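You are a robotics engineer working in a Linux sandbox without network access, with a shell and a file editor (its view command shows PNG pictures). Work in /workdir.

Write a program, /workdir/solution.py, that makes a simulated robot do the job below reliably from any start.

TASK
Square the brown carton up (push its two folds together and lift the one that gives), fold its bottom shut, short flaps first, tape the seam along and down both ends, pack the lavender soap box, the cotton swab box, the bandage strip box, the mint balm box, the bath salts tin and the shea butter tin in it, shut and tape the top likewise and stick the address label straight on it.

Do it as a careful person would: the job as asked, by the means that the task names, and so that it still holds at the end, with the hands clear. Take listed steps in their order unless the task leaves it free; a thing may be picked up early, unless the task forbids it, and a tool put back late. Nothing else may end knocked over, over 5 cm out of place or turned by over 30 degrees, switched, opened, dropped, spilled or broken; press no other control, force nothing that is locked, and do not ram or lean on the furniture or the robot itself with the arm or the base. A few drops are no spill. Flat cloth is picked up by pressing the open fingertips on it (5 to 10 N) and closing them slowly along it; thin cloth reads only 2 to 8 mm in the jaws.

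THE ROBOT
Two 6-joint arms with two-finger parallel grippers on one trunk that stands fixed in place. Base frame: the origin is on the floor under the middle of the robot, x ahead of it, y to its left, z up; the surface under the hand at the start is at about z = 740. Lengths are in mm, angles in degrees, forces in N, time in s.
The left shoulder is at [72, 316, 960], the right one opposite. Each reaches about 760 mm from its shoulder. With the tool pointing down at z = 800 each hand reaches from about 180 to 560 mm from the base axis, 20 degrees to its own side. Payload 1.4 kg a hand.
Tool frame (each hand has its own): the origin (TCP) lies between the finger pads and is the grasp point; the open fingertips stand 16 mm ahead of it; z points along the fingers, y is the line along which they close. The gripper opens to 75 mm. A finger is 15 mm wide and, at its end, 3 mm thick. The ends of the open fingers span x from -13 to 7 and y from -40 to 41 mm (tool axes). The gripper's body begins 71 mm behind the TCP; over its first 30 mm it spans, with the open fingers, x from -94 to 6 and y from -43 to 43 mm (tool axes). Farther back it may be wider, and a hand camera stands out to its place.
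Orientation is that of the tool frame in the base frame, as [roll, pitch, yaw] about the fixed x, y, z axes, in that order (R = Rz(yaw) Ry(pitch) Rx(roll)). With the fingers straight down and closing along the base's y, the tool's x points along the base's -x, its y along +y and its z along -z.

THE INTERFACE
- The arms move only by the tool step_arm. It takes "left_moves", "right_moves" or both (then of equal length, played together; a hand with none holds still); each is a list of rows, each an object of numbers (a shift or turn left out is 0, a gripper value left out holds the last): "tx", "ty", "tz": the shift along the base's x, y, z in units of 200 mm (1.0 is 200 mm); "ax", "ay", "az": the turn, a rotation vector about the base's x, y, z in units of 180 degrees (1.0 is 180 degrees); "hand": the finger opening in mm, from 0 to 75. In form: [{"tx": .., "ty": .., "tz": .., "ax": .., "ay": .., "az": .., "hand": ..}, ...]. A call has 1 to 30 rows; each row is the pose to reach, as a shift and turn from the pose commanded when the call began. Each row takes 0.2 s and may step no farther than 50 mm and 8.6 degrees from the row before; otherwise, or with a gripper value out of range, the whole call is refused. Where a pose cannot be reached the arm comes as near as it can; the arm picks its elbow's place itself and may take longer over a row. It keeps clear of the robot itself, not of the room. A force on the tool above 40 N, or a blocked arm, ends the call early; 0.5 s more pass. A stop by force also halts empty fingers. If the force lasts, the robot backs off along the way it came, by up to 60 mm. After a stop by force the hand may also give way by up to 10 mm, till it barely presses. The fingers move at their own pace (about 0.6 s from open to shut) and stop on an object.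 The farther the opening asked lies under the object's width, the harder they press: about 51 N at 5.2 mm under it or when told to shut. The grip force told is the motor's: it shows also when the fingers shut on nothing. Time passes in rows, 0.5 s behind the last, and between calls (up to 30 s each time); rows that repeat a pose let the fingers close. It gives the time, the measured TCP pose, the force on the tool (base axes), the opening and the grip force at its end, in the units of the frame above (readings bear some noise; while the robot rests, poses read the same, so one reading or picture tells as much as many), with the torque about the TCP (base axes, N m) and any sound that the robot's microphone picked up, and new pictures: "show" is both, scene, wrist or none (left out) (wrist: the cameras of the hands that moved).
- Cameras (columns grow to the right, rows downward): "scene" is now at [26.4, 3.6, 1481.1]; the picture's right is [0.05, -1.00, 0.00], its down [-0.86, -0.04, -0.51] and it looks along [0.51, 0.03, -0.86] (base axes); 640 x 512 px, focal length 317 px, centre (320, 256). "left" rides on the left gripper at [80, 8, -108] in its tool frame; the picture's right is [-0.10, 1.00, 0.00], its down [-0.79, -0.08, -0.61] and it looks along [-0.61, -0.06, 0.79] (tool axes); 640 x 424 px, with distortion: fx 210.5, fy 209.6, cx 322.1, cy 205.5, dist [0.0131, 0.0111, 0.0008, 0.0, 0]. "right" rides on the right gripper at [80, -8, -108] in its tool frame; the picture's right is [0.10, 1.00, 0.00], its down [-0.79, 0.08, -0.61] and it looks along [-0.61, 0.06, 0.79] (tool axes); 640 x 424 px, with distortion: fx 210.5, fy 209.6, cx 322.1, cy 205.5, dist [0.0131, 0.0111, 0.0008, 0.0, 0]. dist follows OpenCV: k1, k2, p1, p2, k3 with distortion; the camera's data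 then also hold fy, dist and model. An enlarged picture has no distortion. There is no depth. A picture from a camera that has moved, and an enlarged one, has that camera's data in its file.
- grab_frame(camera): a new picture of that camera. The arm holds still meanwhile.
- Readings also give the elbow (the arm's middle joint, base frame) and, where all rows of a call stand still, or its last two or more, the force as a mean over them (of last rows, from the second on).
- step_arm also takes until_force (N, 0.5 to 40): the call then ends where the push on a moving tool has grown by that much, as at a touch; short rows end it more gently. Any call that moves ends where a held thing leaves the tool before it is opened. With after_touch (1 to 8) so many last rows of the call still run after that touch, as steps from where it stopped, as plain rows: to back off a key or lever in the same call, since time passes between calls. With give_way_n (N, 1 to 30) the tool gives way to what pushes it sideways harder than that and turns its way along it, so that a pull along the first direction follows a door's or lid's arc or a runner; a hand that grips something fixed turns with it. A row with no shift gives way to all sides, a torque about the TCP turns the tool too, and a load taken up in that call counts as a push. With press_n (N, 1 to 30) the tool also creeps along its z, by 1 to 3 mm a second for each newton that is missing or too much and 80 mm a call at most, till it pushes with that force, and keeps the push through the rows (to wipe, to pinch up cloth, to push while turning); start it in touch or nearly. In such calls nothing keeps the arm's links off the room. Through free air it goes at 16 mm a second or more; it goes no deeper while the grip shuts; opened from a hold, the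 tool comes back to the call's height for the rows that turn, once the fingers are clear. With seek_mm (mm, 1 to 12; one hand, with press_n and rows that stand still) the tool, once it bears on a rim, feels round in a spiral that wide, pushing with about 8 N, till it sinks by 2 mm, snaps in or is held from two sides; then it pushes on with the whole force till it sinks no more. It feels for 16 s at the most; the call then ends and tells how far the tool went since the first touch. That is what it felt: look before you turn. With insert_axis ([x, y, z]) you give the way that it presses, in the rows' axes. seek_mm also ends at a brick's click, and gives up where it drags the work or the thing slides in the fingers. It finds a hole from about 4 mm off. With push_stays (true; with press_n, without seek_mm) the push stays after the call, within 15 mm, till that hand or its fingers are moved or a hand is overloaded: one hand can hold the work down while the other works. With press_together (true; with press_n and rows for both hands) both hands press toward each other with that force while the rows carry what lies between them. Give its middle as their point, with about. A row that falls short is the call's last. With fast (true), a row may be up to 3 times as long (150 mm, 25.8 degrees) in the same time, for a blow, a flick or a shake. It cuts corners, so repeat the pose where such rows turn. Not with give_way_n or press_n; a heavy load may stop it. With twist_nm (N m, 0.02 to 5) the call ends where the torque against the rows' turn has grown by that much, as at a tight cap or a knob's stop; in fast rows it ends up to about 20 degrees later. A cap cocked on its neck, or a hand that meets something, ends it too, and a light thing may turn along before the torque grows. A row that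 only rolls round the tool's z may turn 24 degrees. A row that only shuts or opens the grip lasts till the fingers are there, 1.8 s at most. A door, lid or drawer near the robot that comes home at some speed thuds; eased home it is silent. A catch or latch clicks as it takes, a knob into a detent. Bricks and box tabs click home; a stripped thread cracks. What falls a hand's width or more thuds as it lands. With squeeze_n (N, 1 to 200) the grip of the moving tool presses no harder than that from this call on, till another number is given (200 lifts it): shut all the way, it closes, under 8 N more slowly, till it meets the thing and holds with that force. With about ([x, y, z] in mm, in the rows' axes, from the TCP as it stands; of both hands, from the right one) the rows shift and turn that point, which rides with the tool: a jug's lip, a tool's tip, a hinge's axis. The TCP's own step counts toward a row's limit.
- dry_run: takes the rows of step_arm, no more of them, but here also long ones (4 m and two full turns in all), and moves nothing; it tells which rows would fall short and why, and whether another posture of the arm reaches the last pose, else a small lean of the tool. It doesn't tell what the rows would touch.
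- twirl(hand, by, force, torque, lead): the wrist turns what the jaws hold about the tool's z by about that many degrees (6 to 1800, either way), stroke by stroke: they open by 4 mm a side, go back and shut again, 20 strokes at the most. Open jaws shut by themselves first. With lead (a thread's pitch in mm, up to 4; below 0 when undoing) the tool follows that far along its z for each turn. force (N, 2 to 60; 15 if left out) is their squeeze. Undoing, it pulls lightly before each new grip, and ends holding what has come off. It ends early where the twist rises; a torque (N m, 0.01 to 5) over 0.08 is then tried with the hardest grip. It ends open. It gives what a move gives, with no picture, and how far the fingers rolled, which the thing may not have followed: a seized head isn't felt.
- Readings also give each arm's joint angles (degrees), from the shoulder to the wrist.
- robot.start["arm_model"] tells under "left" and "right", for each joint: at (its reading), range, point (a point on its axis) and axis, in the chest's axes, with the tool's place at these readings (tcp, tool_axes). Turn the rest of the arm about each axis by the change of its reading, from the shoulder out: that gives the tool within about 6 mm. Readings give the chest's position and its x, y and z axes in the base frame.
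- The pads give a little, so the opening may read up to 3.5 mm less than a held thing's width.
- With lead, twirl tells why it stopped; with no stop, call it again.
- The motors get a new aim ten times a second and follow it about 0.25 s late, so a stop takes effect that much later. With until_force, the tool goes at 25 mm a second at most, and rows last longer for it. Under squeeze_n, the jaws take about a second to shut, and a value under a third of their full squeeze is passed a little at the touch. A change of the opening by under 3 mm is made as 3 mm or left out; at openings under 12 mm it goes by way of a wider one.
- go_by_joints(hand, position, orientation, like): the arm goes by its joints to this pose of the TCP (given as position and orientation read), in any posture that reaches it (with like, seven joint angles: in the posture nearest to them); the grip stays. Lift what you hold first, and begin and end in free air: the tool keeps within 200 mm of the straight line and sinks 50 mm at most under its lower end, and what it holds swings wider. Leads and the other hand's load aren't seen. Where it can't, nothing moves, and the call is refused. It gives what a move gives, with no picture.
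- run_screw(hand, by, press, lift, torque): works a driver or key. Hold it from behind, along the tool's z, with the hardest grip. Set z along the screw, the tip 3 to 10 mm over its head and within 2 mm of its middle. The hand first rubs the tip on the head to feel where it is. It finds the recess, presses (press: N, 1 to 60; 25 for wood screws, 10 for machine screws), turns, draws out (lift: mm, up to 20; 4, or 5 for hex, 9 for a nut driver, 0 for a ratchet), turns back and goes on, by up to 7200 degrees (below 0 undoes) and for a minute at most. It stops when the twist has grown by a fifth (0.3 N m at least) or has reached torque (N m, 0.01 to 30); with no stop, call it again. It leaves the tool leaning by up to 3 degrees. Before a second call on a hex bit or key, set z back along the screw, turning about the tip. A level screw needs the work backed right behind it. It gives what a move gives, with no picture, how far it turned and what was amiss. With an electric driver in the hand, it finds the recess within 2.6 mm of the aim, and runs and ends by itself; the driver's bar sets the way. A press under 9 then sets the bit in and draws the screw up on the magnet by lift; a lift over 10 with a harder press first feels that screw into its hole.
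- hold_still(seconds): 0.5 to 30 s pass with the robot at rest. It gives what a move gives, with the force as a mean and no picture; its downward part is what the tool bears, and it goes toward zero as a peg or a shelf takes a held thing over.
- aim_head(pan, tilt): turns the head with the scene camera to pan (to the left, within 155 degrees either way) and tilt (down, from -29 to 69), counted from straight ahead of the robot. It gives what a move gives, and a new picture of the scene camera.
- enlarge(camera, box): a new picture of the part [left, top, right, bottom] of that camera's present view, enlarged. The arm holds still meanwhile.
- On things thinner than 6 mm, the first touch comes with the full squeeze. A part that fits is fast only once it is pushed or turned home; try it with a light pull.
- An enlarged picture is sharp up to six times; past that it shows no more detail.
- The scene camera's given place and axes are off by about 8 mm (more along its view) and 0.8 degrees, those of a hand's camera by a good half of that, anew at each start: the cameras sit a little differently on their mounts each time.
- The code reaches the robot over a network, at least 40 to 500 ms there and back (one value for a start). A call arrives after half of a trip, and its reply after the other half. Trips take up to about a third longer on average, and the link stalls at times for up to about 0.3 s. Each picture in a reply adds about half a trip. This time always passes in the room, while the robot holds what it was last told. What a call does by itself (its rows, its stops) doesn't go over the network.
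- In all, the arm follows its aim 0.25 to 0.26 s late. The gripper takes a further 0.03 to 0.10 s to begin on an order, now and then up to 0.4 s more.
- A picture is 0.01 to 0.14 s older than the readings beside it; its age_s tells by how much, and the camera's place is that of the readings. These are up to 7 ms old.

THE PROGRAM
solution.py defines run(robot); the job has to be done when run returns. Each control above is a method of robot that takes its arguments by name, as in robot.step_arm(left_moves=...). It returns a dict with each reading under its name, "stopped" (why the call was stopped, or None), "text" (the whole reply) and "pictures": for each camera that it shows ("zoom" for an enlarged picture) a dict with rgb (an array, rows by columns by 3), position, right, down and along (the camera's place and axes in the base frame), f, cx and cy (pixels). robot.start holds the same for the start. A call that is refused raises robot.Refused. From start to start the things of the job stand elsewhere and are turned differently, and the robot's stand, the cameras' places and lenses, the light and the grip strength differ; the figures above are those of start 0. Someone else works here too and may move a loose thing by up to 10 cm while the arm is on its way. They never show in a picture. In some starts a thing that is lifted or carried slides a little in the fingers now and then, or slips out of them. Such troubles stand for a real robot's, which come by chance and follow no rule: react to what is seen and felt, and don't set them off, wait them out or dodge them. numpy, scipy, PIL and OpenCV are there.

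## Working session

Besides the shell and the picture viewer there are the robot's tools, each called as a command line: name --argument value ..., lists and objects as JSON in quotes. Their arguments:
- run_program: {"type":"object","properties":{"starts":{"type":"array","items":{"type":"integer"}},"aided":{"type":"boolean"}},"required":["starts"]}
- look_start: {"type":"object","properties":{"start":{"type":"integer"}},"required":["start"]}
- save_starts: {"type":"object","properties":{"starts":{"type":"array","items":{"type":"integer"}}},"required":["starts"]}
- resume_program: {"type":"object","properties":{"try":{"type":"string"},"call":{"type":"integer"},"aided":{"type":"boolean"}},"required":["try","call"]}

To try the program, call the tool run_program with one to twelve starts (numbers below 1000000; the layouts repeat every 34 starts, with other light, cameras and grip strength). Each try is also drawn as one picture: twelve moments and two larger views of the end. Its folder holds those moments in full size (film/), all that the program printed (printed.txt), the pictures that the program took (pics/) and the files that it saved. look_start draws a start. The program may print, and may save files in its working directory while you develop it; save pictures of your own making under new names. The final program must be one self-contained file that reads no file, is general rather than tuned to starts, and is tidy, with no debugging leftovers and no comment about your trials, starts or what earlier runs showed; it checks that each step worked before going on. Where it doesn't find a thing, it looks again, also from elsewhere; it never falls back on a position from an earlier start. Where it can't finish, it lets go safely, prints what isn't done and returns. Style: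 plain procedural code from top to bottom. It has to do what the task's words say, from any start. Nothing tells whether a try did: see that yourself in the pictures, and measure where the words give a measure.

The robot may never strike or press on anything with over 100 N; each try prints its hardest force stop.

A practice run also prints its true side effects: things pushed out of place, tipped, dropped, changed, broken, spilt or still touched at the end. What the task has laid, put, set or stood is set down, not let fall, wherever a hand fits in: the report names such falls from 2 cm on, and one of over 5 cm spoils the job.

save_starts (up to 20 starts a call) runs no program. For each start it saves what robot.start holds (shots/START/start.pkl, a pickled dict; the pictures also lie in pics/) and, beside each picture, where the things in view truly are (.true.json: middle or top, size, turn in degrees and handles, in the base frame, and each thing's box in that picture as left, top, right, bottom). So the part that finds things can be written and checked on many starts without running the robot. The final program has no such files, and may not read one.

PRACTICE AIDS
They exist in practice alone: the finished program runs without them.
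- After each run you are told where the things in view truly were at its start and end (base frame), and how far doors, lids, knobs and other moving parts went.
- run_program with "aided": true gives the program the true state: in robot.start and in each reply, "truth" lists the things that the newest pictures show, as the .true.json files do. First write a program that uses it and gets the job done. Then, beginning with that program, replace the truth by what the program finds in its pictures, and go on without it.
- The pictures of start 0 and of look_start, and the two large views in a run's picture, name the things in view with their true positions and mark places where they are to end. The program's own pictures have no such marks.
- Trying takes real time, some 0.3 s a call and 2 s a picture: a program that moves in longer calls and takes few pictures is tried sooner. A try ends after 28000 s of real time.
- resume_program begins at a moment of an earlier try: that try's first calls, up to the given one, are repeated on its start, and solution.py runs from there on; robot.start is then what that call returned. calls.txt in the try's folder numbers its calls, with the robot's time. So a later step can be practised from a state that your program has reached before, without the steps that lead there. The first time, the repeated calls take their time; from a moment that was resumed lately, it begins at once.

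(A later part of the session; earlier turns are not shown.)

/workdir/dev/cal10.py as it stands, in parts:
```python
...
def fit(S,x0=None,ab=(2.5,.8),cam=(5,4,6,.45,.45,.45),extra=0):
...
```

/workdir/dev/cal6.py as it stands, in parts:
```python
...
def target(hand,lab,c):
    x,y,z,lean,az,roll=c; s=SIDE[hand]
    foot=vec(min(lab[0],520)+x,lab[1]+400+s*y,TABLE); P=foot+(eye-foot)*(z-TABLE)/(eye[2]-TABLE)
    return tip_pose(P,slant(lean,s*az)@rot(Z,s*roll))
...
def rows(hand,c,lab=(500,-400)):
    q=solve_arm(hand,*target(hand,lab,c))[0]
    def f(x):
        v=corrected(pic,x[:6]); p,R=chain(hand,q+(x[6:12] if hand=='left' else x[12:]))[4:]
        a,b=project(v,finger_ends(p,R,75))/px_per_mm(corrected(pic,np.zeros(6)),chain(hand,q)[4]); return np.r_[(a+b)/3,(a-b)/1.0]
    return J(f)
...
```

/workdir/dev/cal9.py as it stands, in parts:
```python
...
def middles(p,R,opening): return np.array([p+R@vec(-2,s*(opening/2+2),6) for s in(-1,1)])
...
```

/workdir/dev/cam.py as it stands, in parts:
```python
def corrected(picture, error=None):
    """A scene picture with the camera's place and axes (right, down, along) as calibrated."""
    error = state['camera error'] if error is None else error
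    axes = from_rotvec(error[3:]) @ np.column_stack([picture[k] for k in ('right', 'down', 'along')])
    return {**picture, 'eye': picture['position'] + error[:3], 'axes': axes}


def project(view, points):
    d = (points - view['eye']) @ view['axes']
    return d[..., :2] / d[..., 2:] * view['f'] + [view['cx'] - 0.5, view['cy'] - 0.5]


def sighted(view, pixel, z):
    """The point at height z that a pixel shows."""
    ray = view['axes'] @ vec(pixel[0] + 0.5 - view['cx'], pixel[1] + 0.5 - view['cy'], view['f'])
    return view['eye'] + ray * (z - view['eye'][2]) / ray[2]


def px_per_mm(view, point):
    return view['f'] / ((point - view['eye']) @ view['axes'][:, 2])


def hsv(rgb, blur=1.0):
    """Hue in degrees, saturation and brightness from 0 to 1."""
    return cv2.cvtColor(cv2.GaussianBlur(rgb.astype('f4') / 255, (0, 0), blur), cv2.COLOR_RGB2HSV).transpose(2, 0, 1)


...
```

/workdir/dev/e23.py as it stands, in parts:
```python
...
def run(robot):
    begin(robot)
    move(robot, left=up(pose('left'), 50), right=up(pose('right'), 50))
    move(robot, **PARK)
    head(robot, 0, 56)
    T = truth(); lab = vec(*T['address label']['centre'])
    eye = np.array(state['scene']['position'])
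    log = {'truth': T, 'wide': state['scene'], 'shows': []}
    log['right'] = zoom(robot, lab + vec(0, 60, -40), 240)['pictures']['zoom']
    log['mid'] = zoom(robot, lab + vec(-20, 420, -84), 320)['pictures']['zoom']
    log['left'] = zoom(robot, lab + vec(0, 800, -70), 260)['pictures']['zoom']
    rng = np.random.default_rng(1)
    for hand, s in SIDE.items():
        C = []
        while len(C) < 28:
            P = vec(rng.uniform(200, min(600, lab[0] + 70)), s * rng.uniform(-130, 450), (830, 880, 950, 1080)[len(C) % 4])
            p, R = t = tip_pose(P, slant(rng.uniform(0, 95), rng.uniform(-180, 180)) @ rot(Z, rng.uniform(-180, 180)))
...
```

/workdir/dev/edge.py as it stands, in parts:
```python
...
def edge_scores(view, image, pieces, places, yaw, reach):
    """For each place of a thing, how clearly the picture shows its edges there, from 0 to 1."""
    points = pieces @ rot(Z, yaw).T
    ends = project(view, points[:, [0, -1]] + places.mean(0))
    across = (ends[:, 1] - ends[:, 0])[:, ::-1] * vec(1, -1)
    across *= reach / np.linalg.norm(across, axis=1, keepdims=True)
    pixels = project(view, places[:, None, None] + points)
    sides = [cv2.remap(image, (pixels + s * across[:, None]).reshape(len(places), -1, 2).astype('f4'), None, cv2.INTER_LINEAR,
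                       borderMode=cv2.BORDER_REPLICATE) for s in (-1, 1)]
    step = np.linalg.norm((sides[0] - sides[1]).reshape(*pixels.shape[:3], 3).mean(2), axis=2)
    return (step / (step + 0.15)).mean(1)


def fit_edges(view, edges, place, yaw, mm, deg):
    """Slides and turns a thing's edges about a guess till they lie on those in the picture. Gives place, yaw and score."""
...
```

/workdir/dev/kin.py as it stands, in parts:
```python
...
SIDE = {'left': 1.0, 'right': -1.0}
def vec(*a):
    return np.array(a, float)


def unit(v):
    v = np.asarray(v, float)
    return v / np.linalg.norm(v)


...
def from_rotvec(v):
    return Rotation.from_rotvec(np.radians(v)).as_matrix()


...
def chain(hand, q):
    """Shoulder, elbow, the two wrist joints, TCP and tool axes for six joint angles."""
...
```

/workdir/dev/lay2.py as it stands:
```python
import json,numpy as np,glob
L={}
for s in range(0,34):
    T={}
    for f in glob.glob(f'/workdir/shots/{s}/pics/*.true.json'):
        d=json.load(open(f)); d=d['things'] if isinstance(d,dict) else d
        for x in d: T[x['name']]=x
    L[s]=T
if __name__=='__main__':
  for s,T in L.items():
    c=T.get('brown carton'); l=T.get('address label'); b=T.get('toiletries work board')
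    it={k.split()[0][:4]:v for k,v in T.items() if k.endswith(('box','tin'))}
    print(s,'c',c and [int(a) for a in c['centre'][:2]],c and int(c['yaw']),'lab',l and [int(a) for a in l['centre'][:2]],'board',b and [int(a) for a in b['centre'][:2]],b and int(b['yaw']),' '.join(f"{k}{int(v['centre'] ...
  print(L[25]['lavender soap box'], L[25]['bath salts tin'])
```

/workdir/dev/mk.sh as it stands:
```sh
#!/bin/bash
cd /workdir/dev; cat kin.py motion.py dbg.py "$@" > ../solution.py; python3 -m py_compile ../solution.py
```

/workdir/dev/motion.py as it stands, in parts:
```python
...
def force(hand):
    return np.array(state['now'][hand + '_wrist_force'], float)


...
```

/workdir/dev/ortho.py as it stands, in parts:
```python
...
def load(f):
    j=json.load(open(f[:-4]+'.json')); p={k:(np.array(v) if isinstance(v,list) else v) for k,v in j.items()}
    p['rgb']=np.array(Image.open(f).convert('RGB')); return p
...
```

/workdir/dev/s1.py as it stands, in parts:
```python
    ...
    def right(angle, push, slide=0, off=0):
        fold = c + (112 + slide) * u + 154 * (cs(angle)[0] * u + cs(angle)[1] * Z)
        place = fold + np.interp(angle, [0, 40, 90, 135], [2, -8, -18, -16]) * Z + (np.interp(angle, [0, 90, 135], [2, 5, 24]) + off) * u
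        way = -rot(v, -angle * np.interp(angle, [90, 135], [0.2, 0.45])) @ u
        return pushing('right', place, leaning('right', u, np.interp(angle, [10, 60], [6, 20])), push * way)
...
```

```bash
cd /workdir/dev; cat > cal13.py <<'E'
exec(open('/workdir/dev/cal10.py').read().split("if __name__=='__main__':\n  old")[0])
def grav(hand,q):
    def U(q):
        sh,el,w1,w2,p,R=chain(hand,q); return 0.8*(w2+R@vec(-30,0,80))[2]+0.7*w1[2]+1.0*(el+w1)[2]/2+1.0*el[2]
    return -np.array([(U(q+.01*e)-U(q))/.01 for e in np.eye(6)])*0.00981*57.3
D=pickle.load(open('/tmp/cal12.pkl','rb')); data=[]
for k,(d,(x,S,Q)) in enumerate(D.items()):
    for (hand,q,g,pic,seen),qc in zip(S,Q):
        v=corrected(pic,x); p,R=chain(hand,q)[4:]; sc=px_per_mm(v,p)
        def f(y):
            v=corrected(pic,x+y[:6]); sh,el,w1,w2,p,R=chain(hand,q+y[6:12]); o=vec(60,300*SIDE[hand],960)
            p=p+y[12:15]+R@y[15:18]+y[21]*unit(el-sh)+y[22]*unit(w1-el)+y[23]*unit(sh-o); B=from_rotvec(y[18:21]); p=o+B@(p-o); R=B@R
            a,b=(project(v,middles(p,R,g))-seen)/sc; return np.r_[(a+b)/1.4,(a-b)/.5]
        f0=f(np.zeros(24)); J=np.column_stack([(f(e*.01)-f0)/.01 for e in np.eye(24)])
        data.append((k,int(hand=='right'),f0,J,grav(hand,q),qc-q,q))
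def model(opts):
    opts=opts.split(); cols={}; rows=[]
    for k,h,f0,J,G,E,q in data:
        r={}
        for i in range(6):
            r[('cam',k,i,(5,4,6,1.5,1.5,1.5)[i]*(2 if 'cam' in opts else .15))]=J[:,i]; r[('off',k,h,i,(1,1,1,2,2,3)[i])]=J[:,6+i]
            if 'flex' in opts: r[('flex',i,(1,.1,.1,1,1,1)[i])]=J[:,6+i]*G[i]
            if 'kflex' in opts: r[('kflex',k,h,i,(1,.1,.1,1,1,1)[i])]=J[:,6+i]*G[i]
            if 'gain' in opts: r[('gain',k,h,i,1.5)]=J[:,6+i]*(q[i]-(0,30,90,30,90,0)[i])/100
            if 'cgain' in opts: r[('cgain',i,1.5)]=J[:,6+i]*(q[i]-(0,30,90,30,90,0)[i])/100
            if 'lash' in opts: r[('lash',i,.3)]=J[:,6+i]*np.tanh(E[i]/.1)
        for i in range(3):
            if 'base' in opts: r[('base',k,h,i,6)]=J[:,12+i]
            if 'brot' in opts: r[('brot',k,h,i,1)]=J[:,18+i]
            if 'len' in opts: r[('len',k,h,i,4)]=J[:,21+i]
            if 'cbase' in opts: r[('cbase',i,8)]=J[:,12+i]*(1 if i!=1 else 1-2*h)
            if 'crot' in opts: r[('crot',i,1)]=J[:,18+i]*(1 if i==1 else 1-2*h)
        rows.append(r)
        for c in r: cols.setdefault(c,len(cols))
    A=np.zeros((4*len(rows),len(cols)))
    for n,r in enumerate(rows):
        for c,v in r.items(): A[4*n:4*n+4,cols[c]]=v*c[-1]
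    b=-np.concatenate([d[2] for d in data]); C=A@A.T+np.eye(len(b)); w=np.linalg.solve(C,b); x=A.T@w
    print(opts,'nll',round(b@w/2+np.linalg.slogdet(C)[1]/2,1),'rms',np.sqrt((w.reshape(-1,4)**2).mean(0)).round(2))
    val=lambda n:np.array([x[i]*c[-1] for c,i in cols.items() if c[0]==n])
    for n in opts: print('     ',n,val(n).round(2 if 'flex' in n else 1).tolist())
for o in sys.argv[1:]: model(o)
E
python3 cal13.py flex 'flex cam' 'kflex' 'flex gain' 'flex base' 'flex brot' 'flex base brot' 'flex len' 'flex cbase crot' 'flex cam cbase lash'
```

```text
['flex'] nll 680.4 rms [1.23 1.3  1.16 0.89]
      flex [-0.0, -0.03, 0.06, 0.82, 0.51, -1.24]
['flex', 'cam'] nll 482.7 rms [0.96 0.94 1.11 0.77]
      flex [-0.0, 0.01, -0.04, 0.82, 0.29, -0.84]
      cam [16.7, -0.8, 4.8, -0.0, 1.6, -1.0, 4.9, -3.9, 5.3, -0.0, 1.4, 0.3, 14.6, 1.0, 2.9, -0.1, 1.5, 1.8]
['kflex'] nll 669.9 rms [1.12 1.25 1.13 0.91]
      kflex [-0.0, -0.04, 0.13, 0.46, 0.85, -0.11, 0.0, -0.09, 0.1, 0.75, -0.18, -0.42, -0.0, 0.02, 0.09, 1.11, 1.37, -1.35, -0.0, 0.01, -0.04, 0.76, 0.38, -0.64, -0.0, -0.04, 0.01, 0.93, 0.45, -0.09, 0.0, -0.02, 0.06, 1.08, -0.33, -0.83]
['flex', 'gain'] nll 620.6 rms [1.09 0.98 1.14 0.9 ]
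      flex [-0.0, -0.01, 0.14, 0.15, 0.34, -0.48]
      gain [1.0, 0.3, -0.3, -0.5, -0.5, 0.1, 0.6, -0.6, -0.0, -0.4, 0.1, -0.1, -0.1, 0.2, -0.5, -1.4, -0.9, -0.6, 0.1, 0.6, 0.3, -0.6, -0.1, -0.2, 0.3, -0.3, -0.3, -1.1, -0.2, 0.1, 2.2, 0.7, -0.9, -1.2, 0.5, -0.1]
['flex', 'base'] nll 504.1 rms [0.99 0.89 1.09 0.77]
      flex [-0.0, -0.02, -0.02, 0.67, 0.24, -0.54]
      base [-17.0, 1.8, -5.1, -7.7, 0.6, -3.7, -0.3, 5.2, -5.9, -3.1, 2.9, -5.1, -1.1, 0.2, -2.8, -18.4, -3.7, -3.7]
['flex', 'brot'] nll 515.0 rms [0.9  0.91 1.12 0.79]
      flex [-0.0, 0.02, 0.02, 0.76, 0.42, -0.62]
      brot [0.1, -1.6, -0.4, -0.1, -1.8, -0.3, -0.3, -1.0, 0.1, -0.3, -0.2, 0.0, 0.3, -1.1, 0.9, -0.4, -1.1, 0.5]
['flex', 'base', 'brot'] nll 454.5 rms [0.85 0.8  1.09 0.72]
      flex [-0.0, 0.0, -0.05, 0.64, 0.31, -0.31]
      base [-7.4, 1.5, -5.1, 1.9, 0.8, -3.5, 6.9, 4.1, -6.1, 3.7, 2.6, -4.0, 7.6, 0.7, -2.4, -9.7, -2.5, -3.7]
      brot [0.1, -1.3, 0.0, -0.1, -1.5, 0.2, -0.1, -1.4, -0.1, -0.2, -0.6, -0.1, 0.4, -1.0, 0.1, -0.3, -1.1, -0.2]
['flex', 'len'] nll 675.5 rms [1.18 1.25 1.14 0.86]
      flex [-0.0, 0.02, 0.09, 0.8, 0.54, -1.13]
      len [-1.0, 0.1, 2.8, -1.0, 1.3, 3.1, 0.1, -0.2, 1.0, -0.5, 2.6, -1.6, -0.8, 1.6, 1.7, -1.1, 0.6, 1.6]
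['flex', 'cbase', 'crot'] nll 529.5 rms [1.   0.97 1.13 0.74]
      flex [-0.0, 0.0, -0.06, 0.68, 0.27, -0.48]
      cbase [1.4, 0.7, -4.6]
      crot [0.1, -1.2, 0.1]
['flex', 'cam', 'cbase', 'lash'] nll 483.5 rms [0.93 0.88 1.08 0.77]
      flex [-0.0, -0.0, -0.05, 0.66, 0.04, -0.61]
      cam [8.8, -0.8, 2.5, -0.0, 1.6, -1.0, -3.5, -4.3, 3.2, 0.0, 1.3, 0.3, 6.5, 1.0, 0.8, -0.1, 1.4, 1.8]
      cbase [-7.5, 1.0, -2.9]
      lash [-0.0, -0.0, 0.0, -0.0, -0.1, -0.0]
```

```bash
cd /workdir/dev; cat > cal14.py <<'E'
exec(open('/workdir/dev/cal10.py').read().split("if __name__=='__main__':\n  old")[0])
from PIL import Image
D=pickle.load(open('/tmp/cal12.pkl','rb')); rows=[]
for d,(x,S,Q) in D.items():
    log=pickle.load(open(d+'/cal.pkl','rb')); y,_=fit(S); row=[]
    for e in (x,y[:6]):
        v=corrected(log['wide'],e); xs=np.arange(1350,100,-4.); ys=np.arange(950,-950,-4.)
        P=np.stack([*np.meshgrid(xs,ys,indexing='ij'),np.full((len(xs),len(ys)),740.)],-1)
        row.append(cv2.remap(v['rgb'],project(v,P).astype('f4'),None,cv2.INTER_LINEAR))
        lab=log['truth']['address label']['centre']; out=[]
        for y0 in (lab[1]+900,lab[1]-250):
            p,a,s=fit_edges(v,[((-350,0,740),(350,0,740))],(lab[0]+350,y0),0,120,6); out.append((round(p[1]-np.tan(np.radians(a))*(p[0]-lab[0]-350)),round(a,2),round(s,2)))
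        print(d[-8:],e.round(1),out)
    rows.append(np.hstack(row))
Image.fromarray(np.vstack(rows)).save('/workdir/pics/m.png')
E
python3 cal14.py
```

```text
2_start1 [  6.4  -0.7 -11.6   0.3  -0.    0.9] [(609, np.float64(0.08), np.float32(0.87)), (-587, np.float64(0.08), np.float32(0.77))]
2_start1 [22.2 -1.6 -5.7  0.3  1.5 -0. ] [(580, np.float64(-2.08), np.float32(0.87)), (-591, np.float64(0.3), np.float32(0.78))]
_start25 [ 3.5  1.9 -1.2 -0.9 -0.   0.7] [(506, np.float64(-0.14), np.float32(0.91)), (-689, np.float64(-0.22), np.float32(0.73))]
_start25 [ 8.4 -2.1  4.2 -0.9  1.4  1. ] [(497, np.float64(-0.81), np.float32(0.91)), (-678, np.float64(1.33), np.float32(0.72))]
_start28 [-4.2 -5.4  4.3  0.1  0.4 -0. ] [(559, np.float64(-0.08), np.float32(0.92)), (-637, np.float64(0.14), np.float32(0.7))]
_start28 [ 9.2 -3.7  8.4 -0.1  1.8  1.7] [(570, np.float64(0.67), np.float32(0.91)), (-596, np.float64(3.19), np.float32(0.71))]
```

View /workdir/pics/m.png

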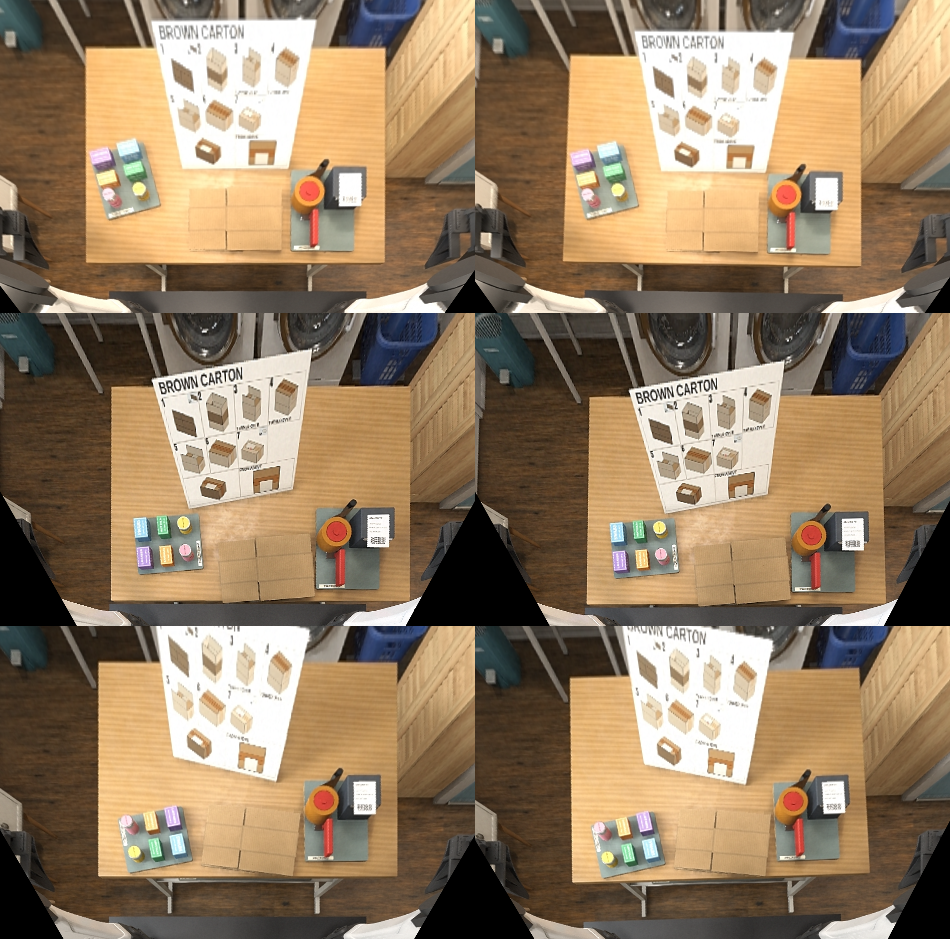

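```bash
mkdir -p /workdir/src; cd /workdir/src
cat > a_kin.py <<'E'
"""Squares up a flat carton, shuts and tapes its bottom, packs six toiletries, shuts and tapes its top and labels it."""
import cv2
import numpy as np
from scipy.optimize import least_squares
from scipy.spatial.transform import Rotation

TABLE = 740.0
X, Y, Z = np.eye(3)
SIDE = {'left': 1.0, 'right': -1.0}
state = {}


class Trouble(Exception):
    """A step that has not worked and cannot be put right."""


# ---------------------------------------------------------------- geometry

def vec(*a):
    return np.array(a, float)


def norm(v):
    return float(np.linalg.norm(v))


def unit(v):
    return v / norm(v)


def cs(deg):
    return np.cos(np.radians(deg)), np.sin(np.radians(deg))


def wrapped(deg, period=360):
    return (deg + period / 2) % period - period / 2


def bearing(v):
    return np.degrees(np.arctan2(v[1], v[0]))


def level(p, z):
    return vec(p[0], p[1], z)


def from_rotvec(deg):
    return cv2.Rodrigues(np.radians(deg))[0]


def rotvec(R):
    return np.degrees(Rotation.from_matrix(R).as_rotvec())


def rot(axis, deg):
    return from_rotvec(unit(axis) * deg)


def frame(yaw):
    """The long axis (u, to the right) and the short axis (v, away) of a thing that is turned by yaw."""
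    c, s = cs(yaw)
    return vec(c, s, 0), vec(-s, c, 0)


def tool_axes(z, x):
    """The tool's orientation with the fingers along z and the camera's side toward x."""
    z = unit(z)
    x = unit(x - z * (x @ z))
    return np.column_stack([x, np.cross(z, x), z])


def slant(lean, yaw):
    """Fingers that lean from straight down toward the bearing yaw, the camera behind them."""
    d = frame(yaw)[0]
    return tool_axes(cs(lean)[1] * d - cs(lean)[0] * Z, -cs(lean)[0] * d - cs(lean)[1] * Z)


def up(target, h):
    return target[0] + h * Z, target[1]


def between(a, b, t):
    return a[0] + (b[0] - a[0]) * t, from_rotvec(rotvec(b[1] @ a[1].T) * t) @ a[1]


# ---------------------------------------------------------------- the arms

LO, HI = vec(-148, -88, 2, -88, 2, -118), vec(173, 118, 175, 88, 178, 118)
SHOULDER_OUT, UPPER, FORE, FORE_OFF, WRIST, HAND = 20.0, 264.0, 245.0, 60.0, 73.7, vec(43.5, 0, 166.5)
STIFFNESS = vec(200, 350, 225, 14, 12, 10)
FINGERTIP = vec(0, 0, 16)
DOWN = slant(0, 0)
PARK = {hand: (vec(200, 520 * s, 1020), DOWN) for hand, s in SIDE.items()}
# An arm's errors: six joint offsets, the shift and the turn of its base, and the sag of its wrist.
AS_READ = np.zeros(13)


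def arm_base(hand, errors):
    return vec(60, 300 * SIDE[hand], 960) + errors[6:9], from_rotvec(errors[9:12])


def chain(hand, q, errors=None):
    """Shoulder, elbow, the two wrist joints, TCP and tool axes for six motor angles."""
    errors = state['errors'][hand] if errors is None else errors
    s, (base, R) = SIDE[hand], arm_base(hand, errors)
    q = q + errors[:6]
    R = R @ rot(Z, -s * q[0])
    shoulder = base + R @ vec(SHOULDER_OUT, 0, 0)
    R = R @ rot(Y, q[1])
    elbow = shoulder + R @ vec(0, 0, UPPER)
    R = R @ rot(Y, q[2])
    wrist = elbow + R @ vec(-FORE_OFF, 0, FORE)
    R = R @ rot(Y, q[3] + errors[12] * cs(q[1:4].sum())[1])
    heel = wrist + R @ vec(0, 0, WRIST)
    R = R @ rot(X, -s * (q[4] - 90)) @ rot(Z, -s * q[5])
    return shoulder, elbow, wrist, heel, heel + R @ HAND, R


def solve_arm(hand, target, errors=None):
    """The motor angles for a TCP pose, and the least distance to a joint limit in degrees (below 0: out of reach)."""
    errors = state['errors'][hand] if errors is None else errors
    s, (base, B) = SIDE[hand], arm_base(hand, errors)
    w = (target[0] - target[1] @ HAND - base) @ B
    A = rot(Z, -bearing(w)) @ B.T @ target[1]
    side = -np.degrees(np.arcsin(np.clip(A[1, 2], -1, 1)))
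    pitch = wrapped(np.degrees(np.arctan2(A[0, 2], A[2, 2])) - 135) + 135
    roll = bearing(((rot(Y, pitch) @ rot(X, side)).T @ A)[:, 0])
    r, h = np.hypot(w[0], w[1]) - SHOULDER_OUT - WRIST * cs(pitch)[1], w[2] - WRIST * cs(pitch)[0]
    fore, reach = np.hypot(FORE, FORE_OFF), np.hypot(r, h)
    bend = np.arccos(np.clip((reach ** 2 - UPPER ** 2 - fore ** 2) / (2 * UPPER * fore), -1, 1))
    q2 = np.degrees(np.arctan2(r, h) - np.arctan2(fore * np.sin(bend), UPPER + fore * np.cos(bend)))
    q3 = np.degrees(bend + np.arctan2(FORE_OFF, FORE))
    q4 = pitch - errors[12] * cs(pitch)[1] - q2 - q3
    q = vec(-s * bearing(w), q2, q3, q4, 90 - s * side, -s * roll) - errors[:6]
    return q, min(np.min(q - LO), np.min(HI - q), (UPPER + fore - 6 - reach) / 1.5)


def margin(hand, target):
    return solve_arm(hand, target)[1]


def eased(hand, target, spare=1.5):
    """The pose with the least change of the tool's roll and lean that the arm can reach."""
    (p, R), (q, room) = target, solve_arm(hand, target)
    if room >= spare:
        return target
    R = R @ rot(Z, SIDE[hand] * (q[5] - np.clip(q[5], LO[5] + spare + 1, HI[5] - spare - 1)))
    axis = np.cross(p - arm_base(hand, AS_READ)[0], Z)
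    for lean in np.arange(0, 70, 0.5):
        for sign in (1, -1):
            if margin(hand, (p, rot(axis, sign * lean) @ R)) >= spare:
                return p, rot(axis, sign * lean) @ R
    return target


def braced(hand, target, loads):
    """The command that brings the soft arm onto the target under loads, given as (place, force on the tool)."""
    p, R = eased(hand, target)
    q = solve_arm(hand, (p, R))[0]
    moved = [chain(hand, q + 0.01 * e)[4:] for e in np.eye(6)]
    p, R = chain(hand, q)[4:]
    work = [sum(f @ (a + B @ R.T @ (place - p) - place) for place, f in loads) for a, B in moved]
    torque = np.array(work) / np.radians(0.01) / 1000
    return chain(hand, q - np.degrees(torque / STIFFNESS))[4:]


def tip_pose(place, R, point=FINGERTIP):
    return place - R @ point, R


def pushing(hand, place, R, push):
    """The command with which the fingertips stay at a place and push with the given force."""
    return braced(hand, tip_pose(place, R), [(place, -push)])


E
cat > b_motion.py <<'E'
# ---------------------------------------------------------------- moving

def motor_angles(hand):
    now = state['now']
    R = Rotation.from_euler('xyz', now[hand + '_orientation'], degrees=True).as_matrix()
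    return solve_arm(hand, (vec(*now[hand + '_position']), R), AS_READ)[0]


def pose(hand):
    """Where the TCP truly is."""
    return chain(hand, motor_angles(hand))[4:]


def aim(hand):
    """Where the TCP was last told to be."""
    return chain(hand, state['aim'][hand])[4:]


def tip(hand):
    p, R = pose(hand)
    return p + R @ FINGERTIP


def gap(hand):
    return float(state['now'][hand + '_finger_gap'])


def begin(robot):
    state.update(now=robot.start, errors={hand: AS_READ for hand in SIDE}, camera_error=np.zeros(6), heard='')
    state['aim'] = {hand: motor_angles(hand) for hand in SIDE}


def wait(robot, seconds):
    state['now'] = robot.hold_still(seconds=seconds)


def play(robot, rows, grips=None, **options):
    """Sends true poses, a list for each hand, in calls of 30 rows at most. Gives the reason if the arms were stopped."""
    angles = {hand: [solve_arm(hand, target)[0] for target in poses] for hand, poses in rows.items()}
    for first in range(0, len(next(iter(rows.values()))), 30):
        moves = {}
        for hand in rows:
            p0, R0 = chain(hand, state['aim'][hand], AS_READ)[4:]
            moves[hand + '_moves'] = []
            for q in angles[hand][first:first + 30]:
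                p, R = chain(hand, q, AS_READ)[4:]
                row = dict(zip(('tx', 'ty', 'tz', 'ax', 'ay', 'az'), np.r_[(p - p0) / 200, rotvec(R @ R0.T) / 180].tolist()))
                if grips and hand in grips:
                    row['hand'] = float(np.clip(grips[hand], 0, 75))
                moves[hand + '_moves'].append(row)
        now = state['now'] = robot.step_arm(**moves, **options)
        state['heard'] += str(now.get('heard', ''))
        stopped = now['stopped'] or next((key for key in now if 'out of reach' in key), None)
        for hand in rows:
            state['aim'][hand] = motor_angles(hand) if stopped else angles[hand][first:first + 30][-1]
        called(now, stopped)  # dbg
        if stopped:
            return stopped
    return None


def round_by_wrist(hand, a, b):
    """Eight poses from a to b. A wide turn goes the way that the wrist's joints allow."""
    qa, qb = solve_arm(hand, a)[0], solve_arm(hand, b)[0]
    if norm(rotvec(b[1] @ a[1].T)) < 50 and abs(qa[5] - qb[5]) < 90:
        return [between(a, b, t) for t in np.arange(1, 9) / 8]
    return [(a[0] + (b[0] - a[0]) * t, chain(hand, qa + (qb - qa) * t)[5]) for t in np.arange(1, 8) / 8] + [b]


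def steps(a, b, mm, deg):
    return max(norm(b[0] - a[0]) / mm, norm(rotvec(b[1] @ a[1].T)) / deg, 1e-3)


def move(robot, left=None, right=None, mm=35.0, deg=7.0, rest=0, grips=None, **options):
    """Moves one hand or both through a pose or a list of poses, by mm and deg a row; two lists are played in step."""
    ways = {hand: [aim(hand)] + [eased(hand, target) for target in (way if isinstance(way, list) else [way])]
            for hand, way in (('left', left), ('right', right)) if way is not None}
    count = max(len(way) for way in ways.values())
    for hand, way in ways.items():
        way += way[-1:] * (count - len(way))
        ways[hand] = way[:1] + [target for a, b in zip(way, way[1:]) for target in round_by_wrist(hand, a, b)]
    legs = 8 * (count - 1)
    length = np.cumsum([0] + [max(steps(way[i], way[i + 1], mm, deg) for way in ways.values()) for i in range(legs)])
    rows = {hand: [aim(hand)] for hand in ways}
    for u in np.interp(np.linspace(0, length[-1], int(np.ceil(length[-1])) + 1)[1:], length, np.arange(legs + 1)):
        i = min(int(u), legs - 1)
        ends = {hand: (rows[hand][-1], eased(hand, between(way[i], way[i + 1], u - i), 1.0)) for hand, way in ways.items()}
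        parts = int(np.ceil(max(steps(a, b, 47, 8.1) for a, b in ends.values())))
        for hand, (a, b) in ends.items():
            rows[hand] += [between(a, b, (k + 1) / parts) for k in range(parts)]
    return play(robot, {hand: poses[1:] + poses[-1:] * rest for hand, poses in rows.items()}, grips, **options)


def move_both(robot, pose_of, way, **options):
    """Moves both hands through the poses that pose_of(hand, *w) gives for each w of the way."""
    return move(robot, **{hand: [pose_of(hand, *w) for w in way] for hand in SIDE}, **options)


def grip(robot, hand, opening, **options):
    play(robot, {hand: [aim(hand)] * 2}, {hand: opening}, **options)
    return gap(hand)


def lag(hand, most=45.0):
    """The shift and turn by which the command leads the hand."""
    (p, R), (pa, Ra) = pose(hand), aim(hand)
    k = most / max(most, norm(pa - p))
    return k * (pa - p), k * rotvec(Ra @ R.T)


def shifted(target, bias):
    return target[0] + bias[0], from_rotvec(bias[1]) @ target[1]


def lead(robot, most=45.0, left=None, right=None, **options):
    """Moves like move(), the command leading by as much as the hand has lagged so far."""
    ways = {hand: [shifted(eased(hand, target), lag(hand, most)) for target in (way if isinstance(way, list) else [way])]
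            for hand, way in (('left', left), ('right', right)) if way is not None}
    return move(robot, **ways, **options)


def bear_down(robot, hand, place, R, force):
    """Presses the fingertips on a level face; gives their place as felt."""
    for _ in range(2):
        move(robot, **{hand: pushing(hand, place, R, -force * Z)}, mm=7, rest=1)
        place = level(place, tip(hand)[2])
    return place


def park(robot, *hands):
    """Takes the hands up and out of the head camera's way."""
    move(robot, **{hand: [up(aim(hand), max(0, 1020 - aim(hand)[0][2])), PARK[hand]] for hand in hands or SIDE}, mm=45, deg=8)


E
cat > c_vision.py <<'E'
# ---------------------------------------------------------------- seeing

def corrected(picture, error):
    """A picture of the head camera with its place (eye) and axes (right, down, along) put right."""
    axes = from_rotvec(error[3:]) @ np.column_stack([picture[k] for k in ('right', 'down', 'along')])
    return {**picture, 'eye': picture['position'] + error[:3], 'axes': axes}


def project(view, points):
    d = (points - view['eye']) @ view['axes']
    return d[..., :2] / d[..., 2:] * view['f'] + [view['cx'] - 0.5, view['cy'] - 0.5]


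def sighted(view, pixel, z):
    """The point at height z that a pixel shows."""
    ray = view['axes'] @ vec(pixel[0] + 0.5 - view['cx'], pixel[1] + 0.5 - view['cy'], view['f'])
    return view['eye'] + ray * (z - view['eye'][2]) / ray[2]


def px_per_mm(view, point):
    return view['f'] / ((point - view['eye']) @ view['axes'][:, 2])


def look_wide(robot, pan=0, tilt=56):
    state['now'] = robot.aim_head(pan=pan, tilt=tilt)
    state['wide'] = state['now']['pictures']['scene']
    return corrected(state['wide'], state['camera_error'])


def look(robot, point, half):
    """An enlarged picture that reaches half mm to either side of a point."""
    wide = corrected(state['wide'], state['camera_error'])
    size = min(half * px_per_mm(wide, point), 319) * vec(1, 0.8)
    middle = np.clip(project(wide, point), size, vec(640, 512) - size)
    reply = robot.enlarge(camera='scene', box=[int(a) for a in (*(middle - size), *(middle + size))])
    looked(reply)  # dbg
    return corrected(reply['pictures']['zoom'], state['camera_error'])


def colours(view, points):
    """The colours that a picture shows at an array (rows, columns, 3) of points."""
    return cv2.remap(view['rgb'], project(view, points).astype('f4'), None, cv2.INTER_LINEAR)


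def hsv(rgb):
    """Hue in degrees, saturation and brightness from 0 to 1."""
    return cv2.cvtColor(rgb.astype('f4') / 255, cv2.COLOR_RGB2HSV).transpose(2, 0, 1)


def patch(centre, yaw, length, width, step=2.0):
    """A level grid of points about a centre."""
    u, v = frame(yaw)
    a, b = (np.arange(-size / 2, size / 2 + 0.01, step) for size in (length, width))
    return centre + a[:, None, None] * u + b[None, :, None] * v


def ring(*corners):
    return list(zip(corners, corners[1:] + corners[:1]))


def rectangle(length, width, z, along=0.0, across=0.0):
    return ring(*[(along + a * length / 2, across + b * width / 2, z) for a, b in ((-1, -1), (1, -1), (1, 1), (-1, 1))])


def circle(radius, z, along=0.0, across=0.0):
    return ring(*[(along + 1.02 * radius * cs(a)[0], across + 1.02 * radius * cs(a)[1], z) for a in range(0, 360, 30)])


def edge_scores(view, image, pieces, places, yaw, reach):
    """For each place of a thing, how clearly the picture shows its edges there, from 0 to 1."""
    points = pieces @ rot(Z, yaw).T
    ends = project(view, points[:, [0, -1]] + places.mean(0))
    across = (ends[:, 1] - ends[:, 0])[:, ::-1] * vec(1, -1)
    across *= reach / np.linalg.norm(across, axis=1, keepdims=True)
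    pixels = project(view, places[:, None, None] + points)
    sides = [cv2.remap(image, (pixels + s * across[:, None]).reshape(len(places), -1, 2).astype('f4'), None,
                       cv2.INTER_LINEAR, borderMode=cv2.BORDER_REPLICATE) for s in (-1, 1)]
    contrast = np.linalg.norm((sides[0] - sides[1]).reshape(*pixels.shape[:3], 3).mean(2), axis=2)
    return (contrast / (contrast + 0.15)).mean(1)


def fit_edges(view, edges, place, yaw, mm, deg):
    """Slides a thing's edges by up to mm (one figure, or one for x and y each) and turns them by up to deg about a guess,
    till they lie on those in the picture. Gives place, yaw and score."""
    pieces = []
    for a, b in np.array(edges, float):
        n = int(np.ceil(norm(b - a) / 45))
        pieces += list(np.linspace(a, b, 6 * n + 2)[1:-1].reshape(n, 6, 3))
    pieces, place, mm = np.array(pieces), level(place, 0), mm * np.ones(2)
    per_mm, scale = np.degrees(1 / np.linalg.norm(pieces[..., :2], axis=2).max()), px_per_mm(view, place + pieces.mean((0, 1)))
    picture, best = np.log(view['rgb'].astype('f4') + 12), [(0, place, yaw)]
    for step, keep in ((4, 5), (1.4, 2), (0.5, 1)):
        blur = max(0.8, 0.45 * step * scale)
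        image, found = cv2.GaussianBlur(picture, (0, 0), blur), []
        grid = np.stack(np.meshgrid(*[step * np.arange(-n, n + 1) for n in np.ceil(mm / step - 0.2)], 0), -1).reshape(-1, 3)
        for _, p, a in best:
            for turn in np.linspace(-deg, deg, 2 * int(deg / step / per_mm + 0.9) + 1):
                scores = edge_scores(view, image, pieces, p + grid, a + turn, 1.5 * blur)
                found += [(float(scores[i]), p + grid[i], a + turn) for i in np.argsort(-scores)[:12]]
        best = []
        for f in sorted(found, key=lambda f: -f[0]):
            if len(best) < keep and all(norm(f[1] - b[1]) + abs(f[2] - b[2]) / per_mm > 2.5 * step for b in best):
                best.append(f)
        mm, deg = step * (mm > 0), step * per_mm * (deg > 0)
    return best[0][1], best[0][2], best[0][0]


E
cat > t_table.py <<'E'
for f in ('a_kin','b_motion','c_vision'): exec(open(f'/workdir/src/{f}.py').read())
import pickle,glob,time
np.set_printoptions(suppress=True,linewidth=200)
exec(open('/workdir/dev/lay2.py').read().split('if __name__')[0])
for s in range(34):
    st=pickle.load(open(f'/workdir/shots/{s}/start.pkl','rb')); v=corrected(st['pictures']['scene'],np.zeros(6)); lab=L[s].get('address label')
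    if lab is None: print(s,'no label'); continue
    lx,ly=lab['centre'][:2]; o=[]
    for e,g,mm in (([((-300,0,740),(300,0,740))],(lx+250,ly+1005),(0,60)),([((-220,0,740),(220,0,740))],(lx+380,ly-188),(0,60)),([((0,-560,740),(0,560,740))],(lx+640,ly+410),(80,0)),([((0,-560,740),(0,560,740))],(lx-215,ly+410),(30,0))):
        p,a,sc=fit_edges(v,e,g,0,vec(*mm),3); o.append(((p-(lx,ly,0))[int(mm[1]>0)],a,sc))
    print(s,int(lx),int(ly),np.array(o).round(1).tolist())
E
python3 t_table.py
```

```text
0 480 -398 [[999.6, -1.0, 0.9], [-206.1, -0.5, 0.7], [632.5, -0.4, 0.5], [-227.9, -0.6, 0.8]]
1 530 -398 [[997.0, 0.0, 0.8], [-217.4, -0.9, 0.7], [725.7, 3.6, 0.5], [-233.6, -0.9, 0.7]]
2 430 -448 [[1013.0, -3.1, 0.8], [-199.5, 0.1, 0.5], [640.0, -0.8, 0.7], [-226.1, -0.8, 0.8]]
3 464 -433 [[995.1, 0.5, 0.9], [-171.5, 0.8, 0.7], [615.5, 0.0, 0.7], [-224.4, 0.2, 0.7]]
4 530 -498 [[1022.9, 0.0, 0.9], [-186.1, 0.6, 0.7], [627.6, 0.8, 0.6], [-244.4, 0.3, 0.6]]
5 466 -440 [[1021.5, 3.6, 0.7], [-187.5, -0.4, 0.6], [632.5, -1.5, 0.6], [-224.4, -0.5, 0.8]]
6 430 -448 [[1004.1, 0.1, 0.9], [-201.8, -1.0, 0.5], [653.4, -0.3, 0.6], [-217.6, -0.3, 0.8]]
7 530 -448 [[1004.5, 0.6, 0.9], [-207.5, 0.0, 0.6], [664.5, 0.6, 0.6], [-213.6, 0.5, 0.7]]
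8 480 -398 [[1017.9, -0.2, 0.9], [-182.6, -0.6, 0.7], [640.9, -1.9, 0.6], [-225.1, -0.7, 0.8]]
9 568 -371 [[997.9, 1.2, 0.9], [-211.1, 0.6, 0.7], [671.1, 1.3, 0.6], [-213.6, 0.9, 0.7]]
10 469 -420 [[997.9, -2.9, 0.6], [-216.9, 1.5, 0.6], [725.7, -3.6, 0.7], [-221.8, 0.1, 0.7]]
11 561 -426 [[1026.4, 1.5, 0.9], [-192.5, 0.2, 0.6], [689.4, -0.2, 0.6], [-200.6, 1.0, 0.8]]
12 480 -348 [[991.6, 0.2, 0.8], [-195.5, -0.3, 0.9], [629.4, 0.4, 0.6], [-227.5, 0.1, 0.8]]
13 430 -498 [[959.3, -1.3, 0.9], [-209.9, 0.1, 0.6], [621.9, 0.5, 0.7], [-239.9, -0.7, 0.8]]
14 565 -434 [[978.4, -0.8, 0.9], [-228.9, -0.4, 0.8], [650.6, -0.5, 0.6], [-214.5, -0.5, 0.8]]
15 418 -492 [[977.5, -0.6, 0.9], [-236.0, -1.4, 0.6], [648.9, -0.0, 0.6], [-215.9, -0.5, 0.8]]
16 512 -378 [[989.9, -0.6, 0.8], [-232.5, -0.4, 0.7], [663.5, -0.4, 0.6], [-215.5, -0.5, 0.8]]
17 464 -390 [[1016.5, -0.1, 0.9], [-167.1, 0.6, 0.7], [640.0, -0.5, 0.6], [-215.0, 0.1, 0.8]]
18 465 -442 [[995.1, 0.1, 0.7], [-194.1, 0.2, 0.5], [643.5, -0.0, 0.7], [-213.1, 0.1, 0.8]]
19 411 -474 [[979.6, -0.6, 0.9], [-206.1, 0.0, 0.6], [626.1, -0.6, 0.5], [-218.1, -0.5, 0.8]]
20 515 -350 [[1027.6, -0.3, 0.9], [-204.9, -0.6, 0.9], [676.0, 0.3, 0.5], [-208.9, -0.4, 0.6]]
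21 515 -330 [[991.6, 0.2, 0.8], [-219.5, -0.8, 0.9], [658.6, -1.3, 0.6], [-207.9, -0.7, 0.8]]
22 414 -377 [[1002.4, 1.0, 0.9], [-201.4, -1.3, 0.6], [675.5, 0.4, 0.6], [-203.0, 0.5, 0.8]]
23 480 -348 [[1009.0, -0.4, 0.9], [-180.5, 0.2, 0.9], [604.4, -0.5, 0.7], [-237.1, 0.1, 0.8]]
24 462 -427 [[974.4, 0.2, 0.9], [-246.6, -1.0, 0.6], [677.9, 0.9, 0.6], [-209.1, -0.2, 0.7]]
25 430 -498 [[1009.5, -1.4, 0.8], [-186.3, -0.9, 0.5], [635.1, -2.8, 0.6], [-233.1, -0.9, 0.7]]
26 566 -317 [[944.1, 3.1, 0.6], [-229.9, -0.6, 0.9], [655.5, 3.5, 0.6], [-219.0, -0.6, 0.7]]
27 520 -426 [[973.5, 0.1, 0.9], [-220.9, -0.6, 0.6], [640.4, -0.1, 0.6], [-216.9, -0.2, 0.8]]
28 593 -451 [[1015.6, 0.3, 0.9], [-184.0, -0.5, 0.6], [630.2, 0.2, 0.6], [-233.6, 0.1, 0.8]]
29 580 -398 [[1009.5, -0.7, 0.9], [-195.1, -0.6, 0.7], [636.0, -1.8, 0.6], [-226.1, -0.7, 0.7]]
30 480 -498 [[991.6, -0.8, 0.9], [-218.1, -0.1, 0.5], [713.9, 0.3, 0.7], [-234.1, -0.3, 0.7]]
31 565 -426 [[990.7, 0.5, 0.9], [-212.5, 0.5, 0.8], [698.6, -3.6, 0.6], [-212.9, 0.7, 0.8]]
32 464 -380 [[989.9, 0.8, 0.8], [-196.5, 0.5, 0.6], [660.0, -3.0, 0.6], [-212.4, 0.4, 0.7]]
33 530 -498 [[1019.6, 0.4, 0.9], [-187.1, 0.9, 0.6], [644.7, 0.2, 0.6], [-221.1, 0.5, 0.8]]
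```

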